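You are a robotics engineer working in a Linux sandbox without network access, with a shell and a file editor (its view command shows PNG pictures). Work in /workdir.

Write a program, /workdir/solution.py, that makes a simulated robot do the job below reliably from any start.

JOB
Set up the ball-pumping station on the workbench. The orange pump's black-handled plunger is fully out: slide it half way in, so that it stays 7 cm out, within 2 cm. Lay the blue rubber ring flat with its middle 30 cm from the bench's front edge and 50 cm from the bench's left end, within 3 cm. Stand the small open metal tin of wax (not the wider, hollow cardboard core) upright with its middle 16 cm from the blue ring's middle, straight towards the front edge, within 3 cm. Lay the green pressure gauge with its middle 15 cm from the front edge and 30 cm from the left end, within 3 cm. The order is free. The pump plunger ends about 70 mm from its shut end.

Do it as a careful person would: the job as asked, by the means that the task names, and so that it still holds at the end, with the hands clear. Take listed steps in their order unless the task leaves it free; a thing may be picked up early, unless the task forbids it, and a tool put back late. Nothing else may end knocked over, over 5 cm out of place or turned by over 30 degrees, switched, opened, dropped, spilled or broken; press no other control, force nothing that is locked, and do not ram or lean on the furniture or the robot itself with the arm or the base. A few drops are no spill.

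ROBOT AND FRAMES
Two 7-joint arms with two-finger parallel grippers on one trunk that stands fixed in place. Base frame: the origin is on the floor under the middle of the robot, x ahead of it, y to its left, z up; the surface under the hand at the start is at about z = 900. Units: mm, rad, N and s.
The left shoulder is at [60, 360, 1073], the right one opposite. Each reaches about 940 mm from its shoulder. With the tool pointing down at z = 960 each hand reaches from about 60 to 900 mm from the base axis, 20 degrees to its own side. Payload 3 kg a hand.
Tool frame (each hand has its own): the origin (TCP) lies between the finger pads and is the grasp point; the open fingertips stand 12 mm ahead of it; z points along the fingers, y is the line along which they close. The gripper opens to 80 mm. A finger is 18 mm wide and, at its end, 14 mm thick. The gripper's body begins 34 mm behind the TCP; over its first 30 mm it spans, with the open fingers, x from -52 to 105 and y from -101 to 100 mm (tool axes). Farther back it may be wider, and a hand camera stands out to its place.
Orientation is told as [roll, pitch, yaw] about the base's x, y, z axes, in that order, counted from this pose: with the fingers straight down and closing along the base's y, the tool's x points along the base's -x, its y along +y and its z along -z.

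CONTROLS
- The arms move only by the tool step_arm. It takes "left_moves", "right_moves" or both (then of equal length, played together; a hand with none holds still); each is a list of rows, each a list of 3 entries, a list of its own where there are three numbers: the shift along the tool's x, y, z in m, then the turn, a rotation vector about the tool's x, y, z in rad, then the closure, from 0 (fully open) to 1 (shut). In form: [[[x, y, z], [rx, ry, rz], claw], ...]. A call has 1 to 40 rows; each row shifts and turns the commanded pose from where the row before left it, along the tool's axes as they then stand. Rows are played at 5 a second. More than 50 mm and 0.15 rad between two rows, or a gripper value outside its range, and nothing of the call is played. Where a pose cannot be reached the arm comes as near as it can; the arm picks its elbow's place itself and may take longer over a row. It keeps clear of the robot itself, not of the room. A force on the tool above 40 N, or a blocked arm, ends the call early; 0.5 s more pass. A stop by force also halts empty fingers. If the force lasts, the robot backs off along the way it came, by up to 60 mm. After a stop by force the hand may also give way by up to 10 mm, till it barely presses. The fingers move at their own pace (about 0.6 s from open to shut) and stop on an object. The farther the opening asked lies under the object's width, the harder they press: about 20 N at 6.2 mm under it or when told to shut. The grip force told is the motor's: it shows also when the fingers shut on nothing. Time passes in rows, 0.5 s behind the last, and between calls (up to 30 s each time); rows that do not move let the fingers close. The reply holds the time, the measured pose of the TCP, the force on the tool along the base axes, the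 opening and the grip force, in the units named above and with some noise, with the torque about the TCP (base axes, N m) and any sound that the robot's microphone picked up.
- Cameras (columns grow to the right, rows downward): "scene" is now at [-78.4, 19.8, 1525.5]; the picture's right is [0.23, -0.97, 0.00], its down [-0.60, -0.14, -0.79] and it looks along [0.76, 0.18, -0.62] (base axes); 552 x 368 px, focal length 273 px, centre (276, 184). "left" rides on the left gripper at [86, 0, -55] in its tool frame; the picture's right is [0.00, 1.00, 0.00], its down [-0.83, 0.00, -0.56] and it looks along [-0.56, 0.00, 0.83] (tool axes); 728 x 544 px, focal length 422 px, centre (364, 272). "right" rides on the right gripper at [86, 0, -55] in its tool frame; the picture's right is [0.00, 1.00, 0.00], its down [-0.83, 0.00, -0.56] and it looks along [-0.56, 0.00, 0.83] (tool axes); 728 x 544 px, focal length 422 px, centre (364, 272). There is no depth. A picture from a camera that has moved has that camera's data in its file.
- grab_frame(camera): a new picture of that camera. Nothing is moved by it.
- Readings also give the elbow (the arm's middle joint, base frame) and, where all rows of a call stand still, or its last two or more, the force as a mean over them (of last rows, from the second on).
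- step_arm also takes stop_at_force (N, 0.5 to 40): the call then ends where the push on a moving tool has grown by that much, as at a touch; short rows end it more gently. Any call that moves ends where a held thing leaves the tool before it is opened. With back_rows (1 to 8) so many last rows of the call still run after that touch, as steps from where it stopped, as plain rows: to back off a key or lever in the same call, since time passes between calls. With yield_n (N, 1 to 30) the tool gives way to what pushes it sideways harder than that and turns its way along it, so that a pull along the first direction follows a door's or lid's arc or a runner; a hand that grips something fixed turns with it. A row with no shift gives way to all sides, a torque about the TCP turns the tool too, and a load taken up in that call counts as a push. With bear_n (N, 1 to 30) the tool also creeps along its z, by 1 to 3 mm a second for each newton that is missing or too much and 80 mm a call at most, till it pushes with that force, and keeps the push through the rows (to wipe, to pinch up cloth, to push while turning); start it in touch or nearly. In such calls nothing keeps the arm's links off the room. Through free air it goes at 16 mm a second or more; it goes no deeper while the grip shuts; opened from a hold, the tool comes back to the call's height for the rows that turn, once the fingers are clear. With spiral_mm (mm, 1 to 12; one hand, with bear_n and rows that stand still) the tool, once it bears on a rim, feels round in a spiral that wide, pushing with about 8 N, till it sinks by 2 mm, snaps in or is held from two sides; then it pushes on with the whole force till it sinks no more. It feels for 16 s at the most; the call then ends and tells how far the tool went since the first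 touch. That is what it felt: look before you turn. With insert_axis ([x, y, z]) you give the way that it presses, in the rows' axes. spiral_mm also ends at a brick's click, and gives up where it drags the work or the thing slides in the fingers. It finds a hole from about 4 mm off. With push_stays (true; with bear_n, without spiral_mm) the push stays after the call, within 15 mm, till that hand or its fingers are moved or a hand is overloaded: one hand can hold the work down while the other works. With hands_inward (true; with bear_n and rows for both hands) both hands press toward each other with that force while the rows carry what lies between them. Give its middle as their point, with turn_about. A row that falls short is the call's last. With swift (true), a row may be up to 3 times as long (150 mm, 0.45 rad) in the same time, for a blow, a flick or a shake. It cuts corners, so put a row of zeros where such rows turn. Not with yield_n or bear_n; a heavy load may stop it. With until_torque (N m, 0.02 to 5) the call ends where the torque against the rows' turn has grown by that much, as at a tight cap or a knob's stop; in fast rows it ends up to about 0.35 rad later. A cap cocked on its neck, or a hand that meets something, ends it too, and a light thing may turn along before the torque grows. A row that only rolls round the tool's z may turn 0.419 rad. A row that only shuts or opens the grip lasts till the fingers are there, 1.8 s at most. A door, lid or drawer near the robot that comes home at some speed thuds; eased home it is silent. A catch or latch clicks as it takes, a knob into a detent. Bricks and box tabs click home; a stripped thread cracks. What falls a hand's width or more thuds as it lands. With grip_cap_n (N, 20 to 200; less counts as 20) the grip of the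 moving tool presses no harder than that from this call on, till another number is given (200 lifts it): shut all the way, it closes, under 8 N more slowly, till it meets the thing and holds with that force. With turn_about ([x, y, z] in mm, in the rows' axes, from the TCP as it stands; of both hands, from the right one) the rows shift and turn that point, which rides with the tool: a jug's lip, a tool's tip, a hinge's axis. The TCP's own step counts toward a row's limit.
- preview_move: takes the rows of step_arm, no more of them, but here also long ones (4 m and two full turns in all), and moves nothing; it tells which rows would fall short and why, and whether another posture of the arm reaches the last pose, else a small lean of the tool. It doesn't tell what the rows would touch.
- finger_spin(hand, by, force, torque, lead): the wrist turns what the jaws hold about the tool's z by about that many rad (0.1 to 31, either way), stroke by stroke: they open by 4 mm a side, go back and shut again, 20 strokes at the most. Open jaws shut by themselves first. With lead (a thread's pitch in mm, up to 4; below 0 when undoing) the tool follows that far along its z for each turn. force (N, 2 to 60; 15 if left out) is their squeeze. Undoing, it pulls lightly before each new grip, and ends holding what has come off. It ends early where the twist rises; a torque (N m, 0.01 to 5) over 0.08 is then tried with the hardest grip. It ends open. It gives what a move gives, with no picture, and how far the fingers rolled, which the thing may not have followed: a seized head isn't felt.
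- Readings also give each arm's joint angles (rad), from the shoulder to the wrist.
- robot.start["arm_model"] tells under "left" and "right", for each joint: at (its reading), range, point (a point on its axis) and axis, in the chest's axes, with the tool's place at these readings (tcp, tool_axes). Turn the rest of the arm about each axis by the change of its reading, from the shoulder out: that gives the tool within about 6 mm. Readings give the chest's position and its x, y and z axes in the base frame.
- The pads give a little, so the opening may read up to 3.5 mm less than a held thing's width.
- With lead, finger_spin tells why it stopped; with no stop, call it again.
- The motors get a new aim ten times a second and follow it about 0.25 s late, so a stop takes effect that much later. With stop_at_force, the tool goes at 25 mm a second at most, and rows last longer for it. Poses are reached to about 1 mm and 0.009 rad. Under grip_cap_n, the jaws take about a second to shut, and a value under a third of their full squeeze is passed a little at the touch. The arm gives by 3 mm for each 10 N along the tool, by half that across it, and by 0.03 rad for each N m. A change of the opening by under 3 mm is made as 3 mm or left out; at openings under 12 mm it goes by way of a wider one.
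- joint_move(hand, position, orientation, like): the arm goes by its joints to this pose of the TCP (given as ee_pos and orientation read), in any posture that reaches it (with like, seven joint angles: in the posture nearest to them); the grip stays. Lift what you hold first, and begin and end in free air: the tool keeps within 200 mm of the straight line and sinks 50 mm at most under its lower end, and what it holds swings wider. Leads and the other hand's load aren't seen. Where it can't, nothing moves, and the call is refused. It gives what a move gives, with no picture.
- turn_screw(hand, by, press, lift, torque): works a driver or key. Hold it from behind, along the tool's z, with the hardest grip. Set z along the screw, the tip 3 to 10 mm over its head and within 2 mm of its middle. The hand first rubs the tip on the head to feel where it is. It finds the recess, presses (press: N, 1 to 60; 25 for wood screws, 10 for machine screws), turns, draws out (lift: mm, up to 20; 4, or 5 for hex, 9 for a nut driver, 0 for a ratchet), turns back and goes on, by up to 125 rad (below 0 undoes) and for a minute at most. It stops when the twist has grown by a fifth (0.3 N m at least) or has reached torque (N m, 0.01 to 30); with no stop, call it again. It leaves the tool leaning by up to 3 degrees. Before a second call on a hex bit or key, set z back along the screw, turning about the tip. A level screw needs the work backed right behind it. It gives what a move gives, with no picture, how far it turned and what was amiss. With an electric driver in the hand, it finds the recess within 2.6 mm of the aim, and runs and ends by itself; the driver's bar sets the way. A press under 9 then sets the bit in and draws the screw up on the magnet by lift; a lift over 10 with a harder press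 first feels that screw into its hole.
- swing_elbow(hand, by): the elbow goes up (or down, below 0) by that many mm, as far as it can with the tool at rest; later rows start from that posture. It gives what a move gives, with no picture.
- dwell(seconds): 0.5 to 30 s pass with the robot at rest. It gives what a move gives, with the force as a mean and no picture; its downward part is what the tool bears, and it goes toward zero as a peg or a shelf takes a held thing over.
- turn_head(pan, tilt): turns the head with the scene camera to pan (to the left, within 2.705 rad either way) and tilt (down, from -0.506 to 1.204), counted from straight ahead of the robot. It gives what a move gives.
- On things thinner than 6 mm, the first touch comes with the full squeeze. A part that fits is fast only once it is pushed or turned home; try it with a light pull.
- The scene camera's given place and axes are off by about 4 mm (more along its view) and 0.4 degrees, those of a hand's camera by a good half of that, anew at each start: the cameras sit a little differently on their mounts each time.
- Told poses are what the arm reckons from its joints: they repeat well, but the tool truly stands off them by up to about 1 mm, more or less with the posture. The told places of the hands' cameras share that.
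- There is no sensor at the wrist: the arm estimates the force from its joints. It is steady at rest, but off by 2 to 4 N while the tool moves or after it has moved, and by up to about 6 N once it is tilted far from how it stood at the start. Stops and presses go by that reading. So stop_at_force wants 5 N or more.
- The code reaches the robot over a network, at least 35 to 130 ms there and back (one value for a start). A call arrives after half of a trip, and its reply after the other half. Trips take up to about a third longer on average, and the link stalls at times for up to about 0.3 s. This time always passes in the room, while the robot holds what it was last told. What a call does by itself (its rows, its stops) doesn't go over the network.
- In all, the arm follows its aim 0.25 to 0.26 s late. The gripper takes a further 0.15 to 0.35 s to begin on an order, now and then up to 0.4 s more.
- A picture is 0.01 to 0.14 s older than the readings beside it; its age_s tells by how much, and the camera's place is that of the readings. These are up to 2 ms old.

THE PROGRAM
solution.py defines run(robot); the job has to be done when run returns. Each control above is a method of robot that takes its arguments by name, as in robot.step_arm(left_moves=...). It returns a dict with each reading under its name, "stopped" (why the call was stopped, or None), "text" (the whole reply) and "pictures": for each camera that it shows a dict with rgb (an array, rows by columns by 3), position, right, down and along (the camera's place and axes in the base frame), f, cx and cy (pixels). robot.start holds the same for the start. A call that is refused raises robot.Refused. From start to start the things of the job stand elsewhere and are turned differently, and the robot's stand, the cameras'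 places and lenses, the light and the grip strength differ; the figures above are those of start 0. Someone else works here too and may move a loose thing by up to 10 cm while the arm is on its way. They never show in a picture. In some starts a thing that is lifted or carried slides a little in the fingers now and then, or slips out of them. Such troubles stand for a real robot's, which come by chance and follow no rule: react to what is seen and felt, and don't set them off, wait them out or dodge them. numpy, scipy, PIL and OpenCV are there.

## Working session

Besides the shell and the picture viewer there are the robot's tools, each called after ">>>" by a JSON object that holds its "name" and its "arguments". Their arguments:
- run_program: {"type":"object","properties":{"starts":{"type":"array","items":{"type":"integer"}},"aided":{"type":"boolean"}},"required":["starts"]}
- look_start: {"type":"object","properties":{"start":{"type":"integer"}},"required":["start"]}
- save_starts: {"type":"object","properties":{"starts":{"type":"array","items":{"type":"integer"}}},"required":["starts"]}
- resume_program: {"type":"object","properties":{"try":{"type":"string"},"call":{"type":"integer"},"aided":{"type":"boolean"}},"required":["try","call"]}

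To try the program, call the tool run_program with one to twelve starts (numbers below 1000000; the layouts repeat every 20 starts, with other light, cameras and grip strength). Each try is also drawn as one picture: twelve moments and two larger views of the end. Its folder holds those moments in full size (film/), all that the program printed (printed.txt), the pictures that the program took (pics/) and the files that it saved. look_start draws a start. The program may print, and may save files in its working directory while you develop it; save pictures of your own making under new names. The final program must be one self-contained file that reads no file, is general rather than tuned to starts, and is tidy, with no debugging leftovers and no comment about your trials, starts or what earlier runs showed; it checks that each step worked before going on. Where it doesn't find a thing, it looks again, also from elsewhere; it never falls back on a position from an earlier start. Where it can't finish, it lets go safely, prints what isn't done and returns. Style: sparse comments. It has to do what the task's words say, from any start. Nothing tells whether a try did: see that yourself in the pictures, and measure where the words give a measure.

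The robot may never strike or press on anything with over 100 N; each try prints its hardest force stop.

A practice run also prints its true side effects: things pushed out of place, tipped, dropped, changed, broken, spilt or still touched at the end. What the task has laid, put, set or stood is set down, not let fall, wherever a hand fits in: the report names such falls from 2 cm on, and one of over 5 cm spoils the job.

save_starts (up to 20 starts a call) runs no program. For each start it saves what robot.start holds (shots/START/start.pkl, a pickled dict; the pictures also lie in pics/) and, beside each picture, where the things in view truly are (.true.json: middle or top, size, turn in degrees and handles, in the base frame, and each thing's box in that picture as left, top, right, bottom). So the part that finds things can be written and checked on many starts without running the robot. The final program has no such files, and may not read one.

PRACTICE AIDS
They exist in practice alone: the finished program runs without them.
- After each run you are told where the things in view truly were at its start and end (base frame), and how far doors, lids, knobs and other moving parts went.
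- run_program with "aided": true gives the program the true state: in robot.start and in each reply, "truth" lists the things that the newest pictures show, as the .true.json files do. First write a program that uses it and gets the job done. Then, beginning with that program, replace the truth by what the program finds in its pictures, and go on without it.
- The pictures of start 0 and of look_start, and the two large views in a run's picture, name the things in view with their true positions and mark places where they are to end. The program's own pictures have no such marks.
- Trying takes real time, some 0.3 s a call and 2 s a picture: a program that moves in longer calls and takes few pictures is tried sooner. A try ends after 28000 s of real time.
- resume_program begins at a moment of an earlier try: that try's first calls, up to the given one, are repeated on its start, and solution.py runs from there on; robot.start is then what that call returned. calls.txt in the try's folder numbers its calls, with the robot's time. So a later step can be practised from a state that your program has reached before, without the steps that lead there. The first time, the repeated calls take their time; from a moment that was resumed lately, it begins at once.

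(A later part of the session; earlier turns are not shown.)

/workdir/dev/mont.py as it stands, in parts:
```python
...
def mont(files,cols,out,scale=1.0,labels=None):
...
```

View /workdir/dev/a.png

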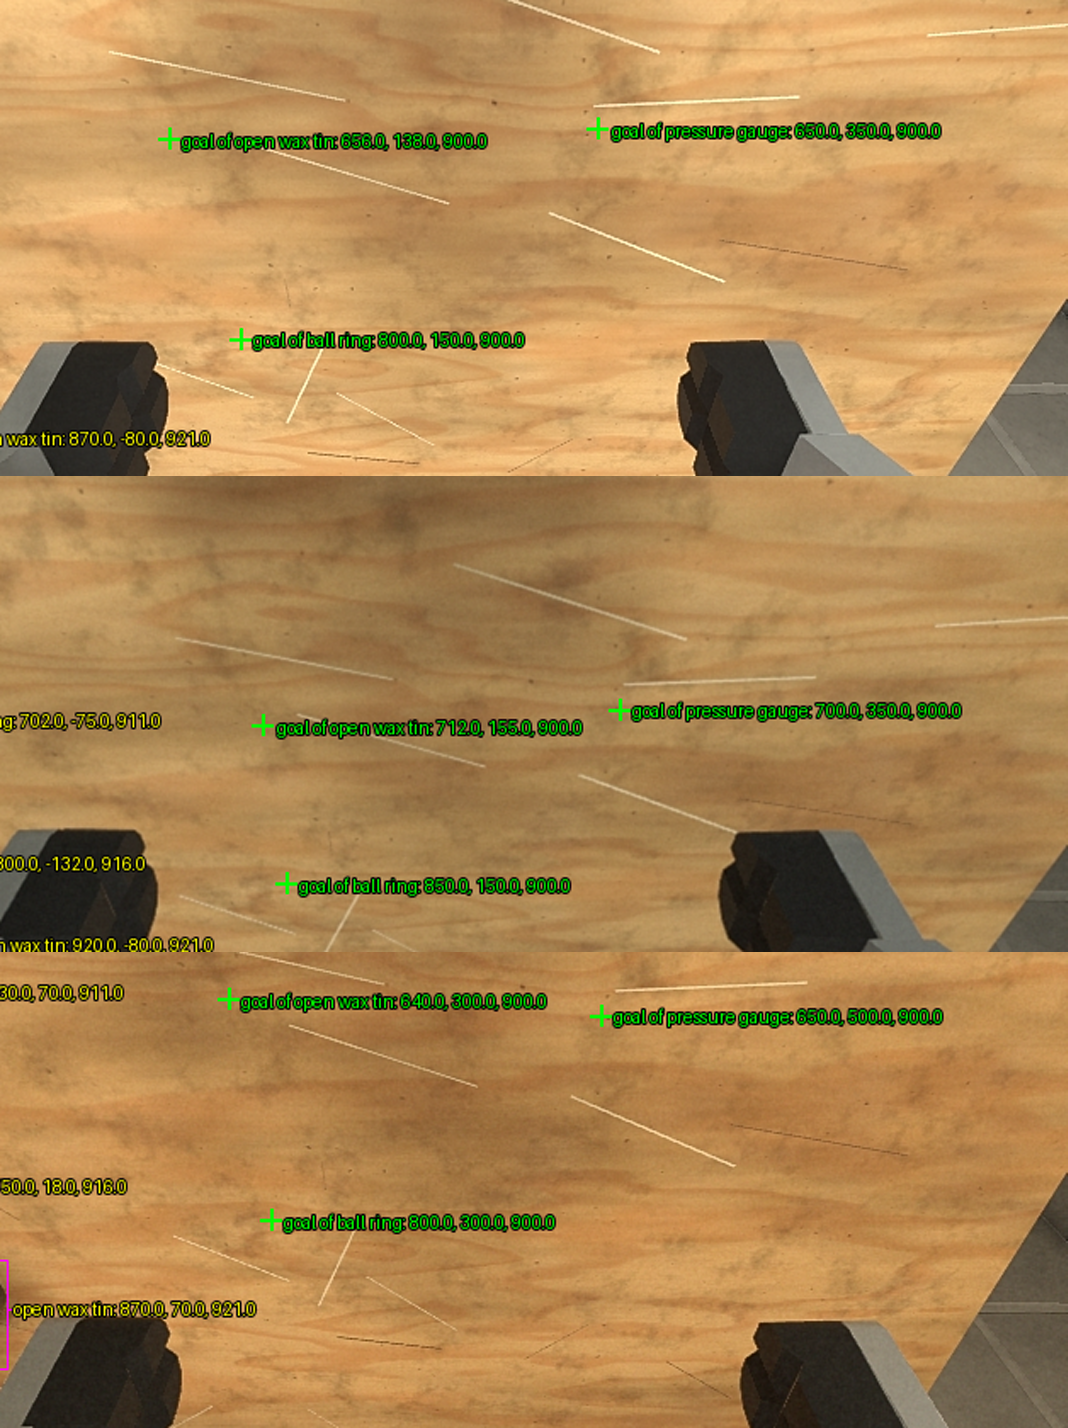

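```bash
cd /workdir; cat > solution.py <<'E'
import numpy as np, time, pickle
from scipy.spatial.transform import Rotation as Rot
DOWN=np.diag([-1.,1,-1])
SH={'left':np.array([60,360,1073.]),'right':np.array([60,-360,1073.])}
SIDE={'left':1,'right':-1}
def wrap(a): return (a+np.pi)%(2*np.pi)-np.pi
def axes(p):
    return (Rot.from_rotvec([p[5],-p[4],0])*Rot.from_euler('z',p[3])).as_matrix()@DOWN
class B:
    def __init__(s,r): s.r=r; s.st=r.start; s.g={'left':0,'right':0}
    def pose(s,h):
        R=Rot.from_euler('xyz',s.st[h+'_orientation'])
        z=R.apply([0,0,-1]); n=np.hypot(*z[:2]); lean=z[:2]/max(n,1e-9)*np.arctan2(n,-z[2])
        yaw=(Rot.from_rotvec([lean[1],-lean[0],0]).inv()*R).as_rotvec()[2]
        p=np.array(s.st[h+'_ee_pos']); d=p-SH[h]
        mid=np.arctan2(d[1],d[0])-SIDE[h]*0.785
        return np.r_[p,mid+wrap(yaw-mid),lean]
    def rows(s,h,t,step=40):
        a=s.pose(h); t=np.array(t,float)
        n=int(max(1,np.ceil(np.linalg.norm((t-a)[:3])/step),np.ceil((abs(t[3]-a[3])+np.linalg.norm((t-a)[4:]))/0.13)))
        out=[]
        for i in range(n):
            p,q=a+(t-a)*i/n,a+(t-a)*(i+1)/n
            A=axes(p)
            out.append([(A.T@(q-p)[:3]/1000).tolist(),Rot.from_matrix(A.T@axes(q)).as_rotvec().tolist(),s.g[h]])
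        return out
    def go(s,h,t,**k):
        rows=s.rows(h,t)
        t0=time.time()
        pv=s.r.preview_move(**{h+'_moves':rows[:40]})
        print('PV',{k:v for k,v in pv.items() if k!='pictures'})
        for i in range(0,len(rows),40):
            s.st=s.r.step_arm(**{h+'_moves':rows[i:i+40]},**k)
        print(h,np.round(t,2),'->',np.round(s.pose(h),3),s.st['stopped'],s.st[h+'_joint angles'],s.st[h+'_elbow'],s.st[h+'_contact_force'],s.st['t'],list(s.st['pictures']),round(time.time()-t0,1))
    def look(s,c):
        r=s.r.grab_frame(camera=c); print('grab',list(r.keys()),r['text'][:100]); return r
def run(robot):
    np.set_printoptions(suppress=True)
    b=B(robot)
    b.go('left',[600,400,1250,0,-0.55,0]); print(b.st['text']); b.look('left')
    b.go('left',[700,400,1280,0,-0.55,0]); b.look('left')
    b.go('left',[600,420,1250,2.0,0,0]); b.look('left')
    b.go('left',[500,400,1200,0,0,0])
    b.go('right',[680,-280,1280,0,-0.3,0]); b.look('right')
    b.go('right',[700,-280,1250,3.14,0.5,0]); b.look('right'); b.look('scene')
    tin=[t for t in robot.start['truth'] if t['name']=='open wax tin'][0]['centre']
    d=np.array(tin)-SH['right']; az=np.arctan2(d[1],d[0]); u=np.array([np.cos(az),np.sin(az)])
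    b.go('right',[*(tin[:2]-u*60),1050,az+np.pi,*(u*0.75)]); b.look('right'); b.look('scene')
    b.go('right',[*(tin[:2]-u*0),1000,az+np.pi,*(u*0.75)]); b.look('right'); b.look('scene')
    b.go('left',[700,250,1050,-1.3,0.2,-0.7]); b.look('left')
E
```

```text
(no output)
```

>>> {"name": "run_program", "arguments": {"starts": [8], "aided": true}}

```text
start 8: the program ran to its end; ended at 28 s after 29 calls; force stops 0; side effects: none; picture: runs/004_start8/film.png
truly, at the start (base frame, mm): pump plunger middle [800.0, -132.0, 916.0], slid to 140.0 (shut 0.0, open 140.0); ball ring middle [702.0, -75.0, 911.0], turned 180.0 degrees; free end of the workbench top [925.0, 335.0, 900.0], turned 180.0 degrees; open wax tin middle [920.0, -80.0, 921.0], turned 180.0 degrees; pressure gauge middle [588.0, -237.0, 911.0], turned 180.0 degrees; bleed button middle [588.0, -189.0, 925.0], slid to -0.0 (shut 0.0, open 3.0); ball pump middle [800.0, -405.0, 916.0], turned 180.0 degrees
truly, at the end (base frame, mm): pump plunger middle [800.0, -132.0, 916.0], slid to 140.0 (shut 0.0, open 140.0); ball ring middle [702.0, -75.0, 911.0], turned 180.0 degrees; open wax tin middle [920.0, -80.0, 921.0], turned 180.0 degrees; pressure gauge middle [588.0, -237.0, 911.0], turned 180.0 degrees; basketball middle [1120.0, -160.0, 1031.0], turned -40.0 degrees; ball ring middle [1120.0, -160.0, 911.0], turned 180.0 degrees; playground ball middle [1185.0, 75.0, 1019.0], turned 120.0 degrees; ball ring middle [1185.0, 75.0, 911.0], turned 180.0 degrees; ball pump middle [800.0, -405.0, 916.0], turned 180.0 degrees; bleed button middle [588.0, -189.0, 925.0], slid to -0.0 (shut 0.0, open 3.0); empty tape core middle [860.0, -470.0, 925.0], turned 180.0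 degrees; volleyball middle [1150.0, -420.0, 1015.0], turned -145.0 degrees; ball ring middle [1150.0, -420.0, 911.0], turned 180.0 degrees
truly, parts that move: pump plunger slides from 0 (shut) to 140 (open) mm: 140 at the start, 140 to 140 on the way, 140 at the end; bleed button slides from 0 (shut) to 3 (open) mm: -0 at the start, -0 to -0 on the way, -0 at the end
tilt': 0, 'foot_top_z': [900.0, 950.0]}, {'name': 'volleyball', 'centre': [1150.0, -420.0, 1015.0], 'size': [210.0, 210.0, 210.0], 'yaw': -145.0, 'tilt': 112, 'foot_top_z': [879.0, 1152.0]}]}
right [ 920.    -80.   1000.      3.46    0.71    0.23] -> [ 920.7    -81.    1002.7      3.456    0.716    0.229] None [0.183, 1.044, 0.232, 0.929, -0.332, 0.442, -2.988] [364.8, -284.1, 1162.3] [-1.3, -0.3, 1.8] 24.5 [] 0.7
grab ['stopped', 'text', 'taken', 'truth', 'pictures'] taken
grab ['stopped', 'text', 'taken', 'truth', 'pictures'] taken
PV {'stopped': None, 'text': 'every row is in reach', 'every row is in reach': '', 'truth': [{'name': 'pump plunger', 'centre': [800.0, -132.0, 916.0], 'handles': [[800.0, -116.0, 916.0]], 'moves': 'slides', 'axis': [0.0, 1.0, 0.0], 'now': 140.0, 'shut_open': [0.0, 140.0]}, {'name': 'ball ring', 'centre': [702.0, -75.0, 911.0], 'size': [126.0, 126.0, 22.0], 'yaw': 180.0, 'tilt': 0, 'foot_top_z': [900.0, 921.0]}, {'name': 'free end of the workbench', 'top': [925.0, 335.0, 900.0], 'size': [720.0, 610.0], 'yaw': 180.0}, {'name': 'open wax tin', 'centre': [920.0, -80.0, 921.0], 'size': [63.0, 63.0, 43.0], 'yaw': 180.0, 'tilt': 0, 'foot_top_z': [900.0, 943.0]}, {'name': 'pressure gauge', 'centre': [588.0, -237.0, 911.0], 'size': [42.0, 145.0, 22.0], 'yaw': 180.0, 'tilt': 0, 'foot_top_z': [900.0, 922.0]}, {'name': 'basketball', 'centre': [1120.0, -160.0, 1031.0], 'size': [238.0,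 238.0, 238.0], 'yaw': -40.0, 'tilt': 68, 'foot_top_z': [876.0, 1186.0]}, {'name': 'ball ring', 'centre': [1120.0, -160.0, 911.0], 'size': [126.0, 126.0, 22.0], 'yaw': 180.0, 'tilt': 0, 'foot_top_z': [900.0, 921.0]}, {'name': 'playground ball', 'centre': [1185.0, 75.0, 1019.0], 'size': [216.0, 216.0, 216.0], 'yaw': 120.0, 'tilt': 47, 'foot_top_z': [866.0, 1171.0]}, {'name': 'ball ring', 'centre': [1185.0, 75.0, 911.0], 'size': [126.0, 126.0, 22.0], 'yaw': 180.0, 'tilt': 0, 'foot_top_z': [900.0, 921.0]}, {'name': 'ball pump', 'centre': [800.0, -405.0, 916.0], 'size': [33.0, 250.0, 33.0], 'yaw': 180.0, 'tilt': 0, 'foot_top_z': [900.0, 933.0]}, {'name': 'volleyball', 'centre': [1150.0, -420.0, 1015.0], 'size': [210.0, 210.0, 210.0], 'yaw': -145.0, 'tilt': 112, 'foot_top_z': [879.0, 1152.0]}]}
left [ 700.   250.  1050.    -1.3    0.2   -0.7] -> [ 700.6    249.2   1050.1     -1.304    0.199   -0.7  ] None [0.426, 0.276, -0.438, 1.89, 1.0, 1.03, -1.848] [217.9, 326.9, 1356.9] [0.6, -0.5, 1.8] 28.4 [] 2.4
grab ['stopped', 'text', 'taken', 'truth', 'pictures'] taken
```

```bash
cd /workdir; ls -R runs/004_start8 | head -70; sed -e "s/'truth': .*//" runs/004_start8/printed.txt | cut -c1-300; head -c 600 runs/004_start8/calls.txt; python3 -c "
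from dev.mont import mont
import glob
f=sorted(glob.glob('runs/004_start8/pics/*.png'))[3:]
mont(f,3,'dev/a.png',0.75,labels=[x.split('/')[-1] for x in f])
"
```

```text
runs/004_start8:
calls.txt
film
film.png
pics
printed.txt
solution.py

runs/004_start8/film:
00_0s.png
01_8s.png
02_8s.png
03_14s.png
04_21s.png
05_21s.png
06_21s.png
07_21s.png
08_23s.png
09_25s.png
10_25s.png
11_28s.png

runs/004_start8/pics:
000_left.json
000_left.png
000_right.json
000_right.png
000_scene.json
000_scene.png
003_left.json
003_left.png
006_left.json
006_left.png
010_left.json
010_left.png
016_right.json
016_right.png
020_right.json
020_right.png
021_scene.json
021_scene.png
024_right.json
024_right.png
025_scene.json
025_scene.png
028_right.json
028_right.png
029_scene.json
029_scene.png
032_left.json
032_left.png
PV {'stopped': None, 'text': 'every row is in reach', 'every row is in reach': '', 
left [ 600.    400.   1250.      0.     -0.55    0.  ] -> [ 600.2    400.1   1249.4     -0.002   -0.546    0.001] None [-0.024, 0.443, -0.051, 0.951, -0.026, 2.293, -0.091] [270.1, 369.1, 1323.0] [1.4, -0.6, -1.0] 1.8 [] 1.1
t: 1.8
left_ee_pos: [600.2, 400.1, 1249.4]
left_orientation: [0.0, 0.546, -0.002]
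left_contact_force: [1.4, -0.6, -1.0]
left_wrist_torque: [0.11, 0.47, 0.11]
left_width: 80.0
left_grasp_force: 0.0
left_joint angles: [-0.024, 0.443, -0.051, 0.951, -0.026, 2.293, -0.091]
left_elbow: [270.1, 369.1, 1323.0]
right_ee_pos: [514.7, -192.3, 1195.5]
right_orientation: [0.0, 0.0, 0.0]
right_contact_force: [-1.1, 0.1, 0.9]
right_wrist_torque: [-0.21, 0.02, 0.02]
right_width: 80.0
right_grasp_force: 0.1
right_joint angles: [0.187, -0.248, 0.148, 2.019, 0.037, 1.367, 0.323]
right_elbow: [58.9, -348.0, 1399.1]
left joints allow a turn about the tool's z of: [3.665, -2.269]
chest position: [0.3, 0.2, 1073.1]
chest axes: [[1.0, 0.0, -0.0002], [0.0, 1.0, -0.0001], [0.0002, 0.0001, 1.0]]
head pan, tilt: [0.195, 0.693]
grab ['stopped', 'text', 'taken', 'truth', 'pictures'] taken
PV {'stopped': None, 'text': 'left hand would fall short: row 1, 2, 3 (row 1: the arm is stretched; short by 13.0 mm and 0.0 rad; no clear posture reaches the last pose from here)', 'left hand would fall short': 'row 1, 2, 3 (row 1: the arm is stretched; short by 13.0 mm and 0.0 rad; no clear postur
left [ 700.    400.   1280.      0.     -0.55    0.  ] -> [ 620.6    399.7   1256.1     -0.004   -0.544    0.004] None [-0.035, 0.684, -0.051, 0.527, -0.021, 2.475, -0.099] [322.7, 372.9, 1265.8] [0.8, -0.6, -0.1] 3.0 [] 0.7
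grab ['stopped', 'text', 'taken', 'truth', 'pictures'] taken
PV {'stopped': None, 'text': 'every row is in reach', 'every row is in reach': '', 
left [ 600.  420. 1250.    2.    0.    0.] -> [ 599.5    419.4   1249.6      2.005   -0.005   -0.002] None [0.101, -0.045, -0.206, 1.662, -0.007, 1.529, 1.902] [128.1, 370.1, 1391.9] [-0.1, -1.5, -1.0] 7.7 [] 2.6
grab ['stopped', 'text', 'taken', 'truth', 'pictures'] taken
PV {'stopped': None, 'text': 'every row is in reach', 'every row is in reach': '', 
left [ 500  400 1200    0    0    0] -> [ 500.1    400.6   1199.8     -0.001    0.       0.   ] None [0.312, -0.4, -0.335, 2.131, -0.131, 1.391, 0.023] [19.0, 402.0, 1393.8] [-0.2, -1.5, -0.2] 11.6 [] 2.1
PV {'stopped': None, 'text': 'right hand would fall short: row 6 (row 6: the arm is stretched; short by 18.0 mm and 0.035 rad; no clear posture reaches the last pose from here; it does with the tool turned by [0.349, -0.367, -0.105] rad about the base axes)', 'right hand would fall short': 'row 6 (r
right [ 680.  -280.  1280.     0.    -0.3    0. ] -> [ 665.5   -272.3   1272.6      0.005   -0.274   -0.001] None [0.112, 0.7, 0.051, 0.445, 0.01, 2.267, 0.155] [324.9, -325.9, 1262.0] [-1.0, 1.4, 1.4] 13.9 [] 1.4
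grab ['stopped', 'text', 'taken', 'truth', 'pictures'] taken
PV {'stopped': None, 'text': 'every row is in reach', 'every row is in reach': '', 
right [ 700.   -280.   1250.      3.14    0.5     0.  ] -> [ 699.4   -280.7   1250.       3.132    0.501   -0.006] None [-0.082, -0.021, 0.218, 1.805, -0.086, 0.864, -2.957] [135.0, -348.0, 1391.1] [-1.6, -0.4, -0.7] 20.9 [] 3.6
grab ['stopped', 'text', 'taken', 'truth', 'pictures'] taken
grab ['stopped', 'text', 'taken', 'truth', 'pictures'] taken
PV {'stopped': None, 'text': 'every row is in reach', 'every row is in reach': '', 
right [ 862.95  -98.58 1050.      3.46    0.71    0.23] -> [ 862.6    -97.    1050.2      3.46     0.707    0.241] None [0.119, 0.71, 0.243, 1.393, -0.328, 0.316, -2.943] [323.0, -309.0, 1260.1] [-0.4, -1.8, -3.1] 23.4 [] 1.3
grab ['stopped', 'text', 'taken', 'truth', 'pictures'] taken
grab ['stopped', 'text', 'taken', 'truth', 'pictures'] taken
PV {'stopped': None, 'text': 'every row is in reach', 'every row is in reach': '', 
right [ 920.    -80.   1000.      3.46    0.71    0.23] -> [ 920.7    -81.    1002.7      3.456    0.716    0.229] None [0.183, 1.044, 0.232, 0.929, -0.332, 0.442, -2.988] [364.8, -284.1, 1162.3] [-1.3, -0.3, 1.8] 24.5 [] 0.7
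grab ['stopped', 'text', 'taken', 'truth', 'pictures'] taken
grab ['stopped', 'text', 'taken', 'truth', 'pictures'] taken
PV {'stopped': None, 'text': 'every row is in reach', 'every row is in reach': '', 
left [ 700.   250.  1050.    -1.3    0.2   -0.7] -> [ 700.6    249.2   1050.1     -1.304    0.199   -0.7  ] None [0.426, 0.276, -0.438, 1.89, 1.0, 1.03, -1.848] [217.9, 326.9, 1356.9] [0.6, -0.5, 1.8] 28.4 [] 2.4
grab ['stopped', 'text', 'taken', 'truth', 'pictures'] taken
1 0.1 s preview_move
2 1.8 s step_arm
3 1.9 s grab_frame
4 1.9 s preview_move
5 3.0 s step_arm
6 3.1 s grab_frame
7 3.2 s preview_move
8 7.7 s step_arm
9 7.8 s grab_frame
10 7.8 s preview_move
11 11.6 s step_arm
12 11.6 s preview_move
13 13.9 s step_arm
14 14.0 s grab_frame
15 14.0 s preview_move
16 20.9 s step_arm
17 21.0 s grab_frame
18 21.0 s grab_frame
19 21.1 s preview_move
20 23.4 s step_arm
21 23.4 s grab_frame
22 23.5 s grab_frame
23 23.6 s preview_move
24 24.5 s step_arm
25 24.6 s grab_frame
26 24.6 s grab_frame
27 24.7 s preview_move
28 28.4 s step_arm
29 28.4 s grab_frame
```

View /workdir/dev/a.png

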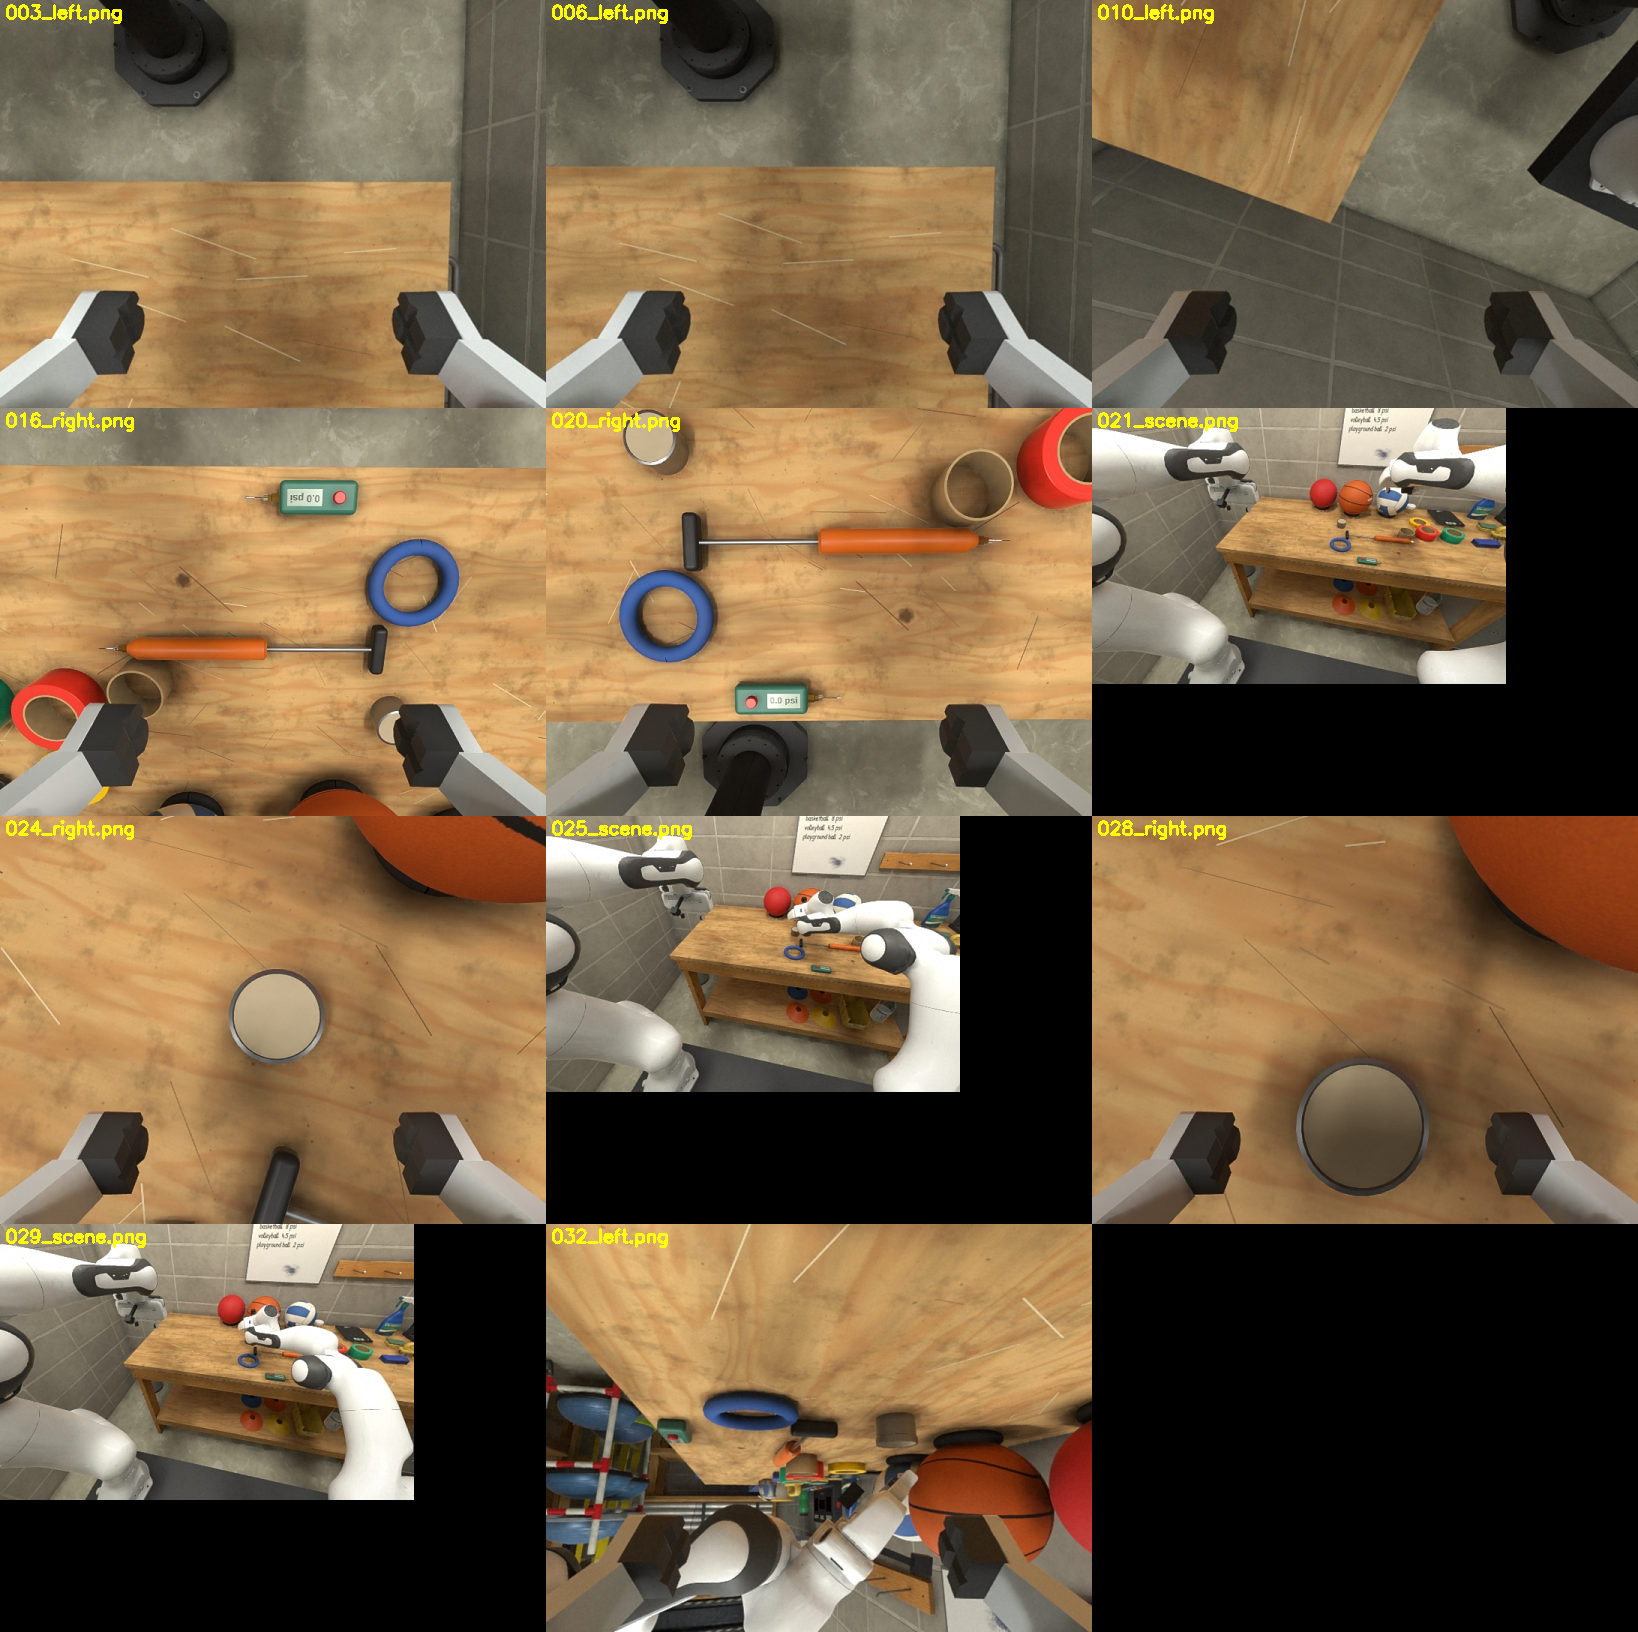

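View /workdir/runs/004_start8/film.png

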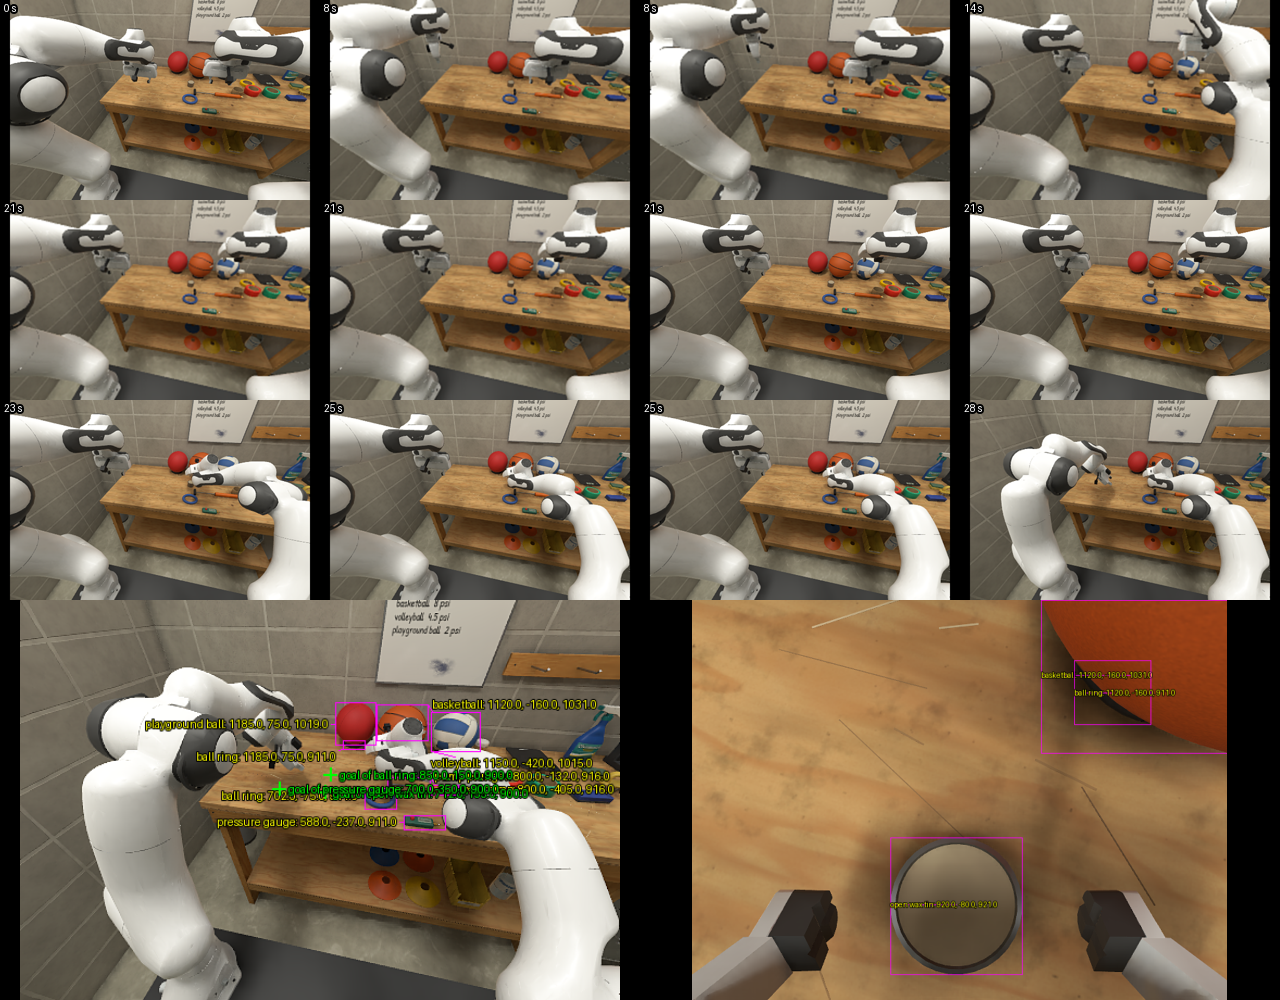

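```bash
cd /workdir; cat > dev/util.py <<'E'
import json,cv2,numpy as np
def load(f):
    p=json.load(open(f[:-4]+'.json'))
    p={k:np.array(v) if isinstance(v,list) else v for k,v in p.items()}
    p['rgb']=cv2.imread(f)[...,::-1].copy(); return p
def proj(p,X):
    d=np.asarray(X,float)-p['position']; z=d@p['along']
    return np.stack([p['cx']+p['f']*(d@p['right'])/z,p['cy']+p['f']*(d@p['down'])/z],-1)
def ortho(p,z,x0,x1,y0,y1,s,grid=20):
    xs=np.arange(x0,x1,s);ys=np.arange(y0,y1,s)
    X=np.stack(np.broadcast_arrays(xs[:,None],ys[None],z),-1)
    uv=(proj(p,X)-0.5).astype(np.float32)
    im=cv2.remap(p['rgb'][...,::-1],uv,None,cv2.INTER_CUBIC).copy()
    for x in range(int(x0),int(x1),grid):
        cv2.putText(im,str(x),(0,int((x-x0)/s)+4),0,0.35,(255,255,255),1)
        for y in range(int(y0),int(y1),grid): cv2.circle(im,(int((y-y0)/s),int((x-x0)/s)),1,(255,255,0),-1)
    for y in range(int(y0),int(y1),grid): cv2.putText(im,str(y),(int((y-y0)/s)-14,20),0,0.35,(255,255,255),1)
    return im
E
python3 -c "
from dev.util import *
from dev.mont import mont
p=load('runs/004_start8/pics/020_right.png'); q=load('runs/004_start8/pics/016_right.png'); t=load('runs/004_start8/pics/028_right.png')
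a=ortho(p,916,740,860,-560,-80,1/3)
b=np.hstack([ortho(q,916,540,660,-340,-180,1/3),ortho(t,942,860,980,-160,0,1/3),ortho(p,942,860,980,-160,0,1/3)])
l=cv2.imread('runs/004_start8/pics/032_left.png')[200:500,130:610]
cv2.imwrite('dev/a.png',np.vstack([a,b,cv2.resize(l,None,fx=3,fy=3,interpolation=cv2.INTER_CUBIC)]))
"
```

```text
(no output)
```

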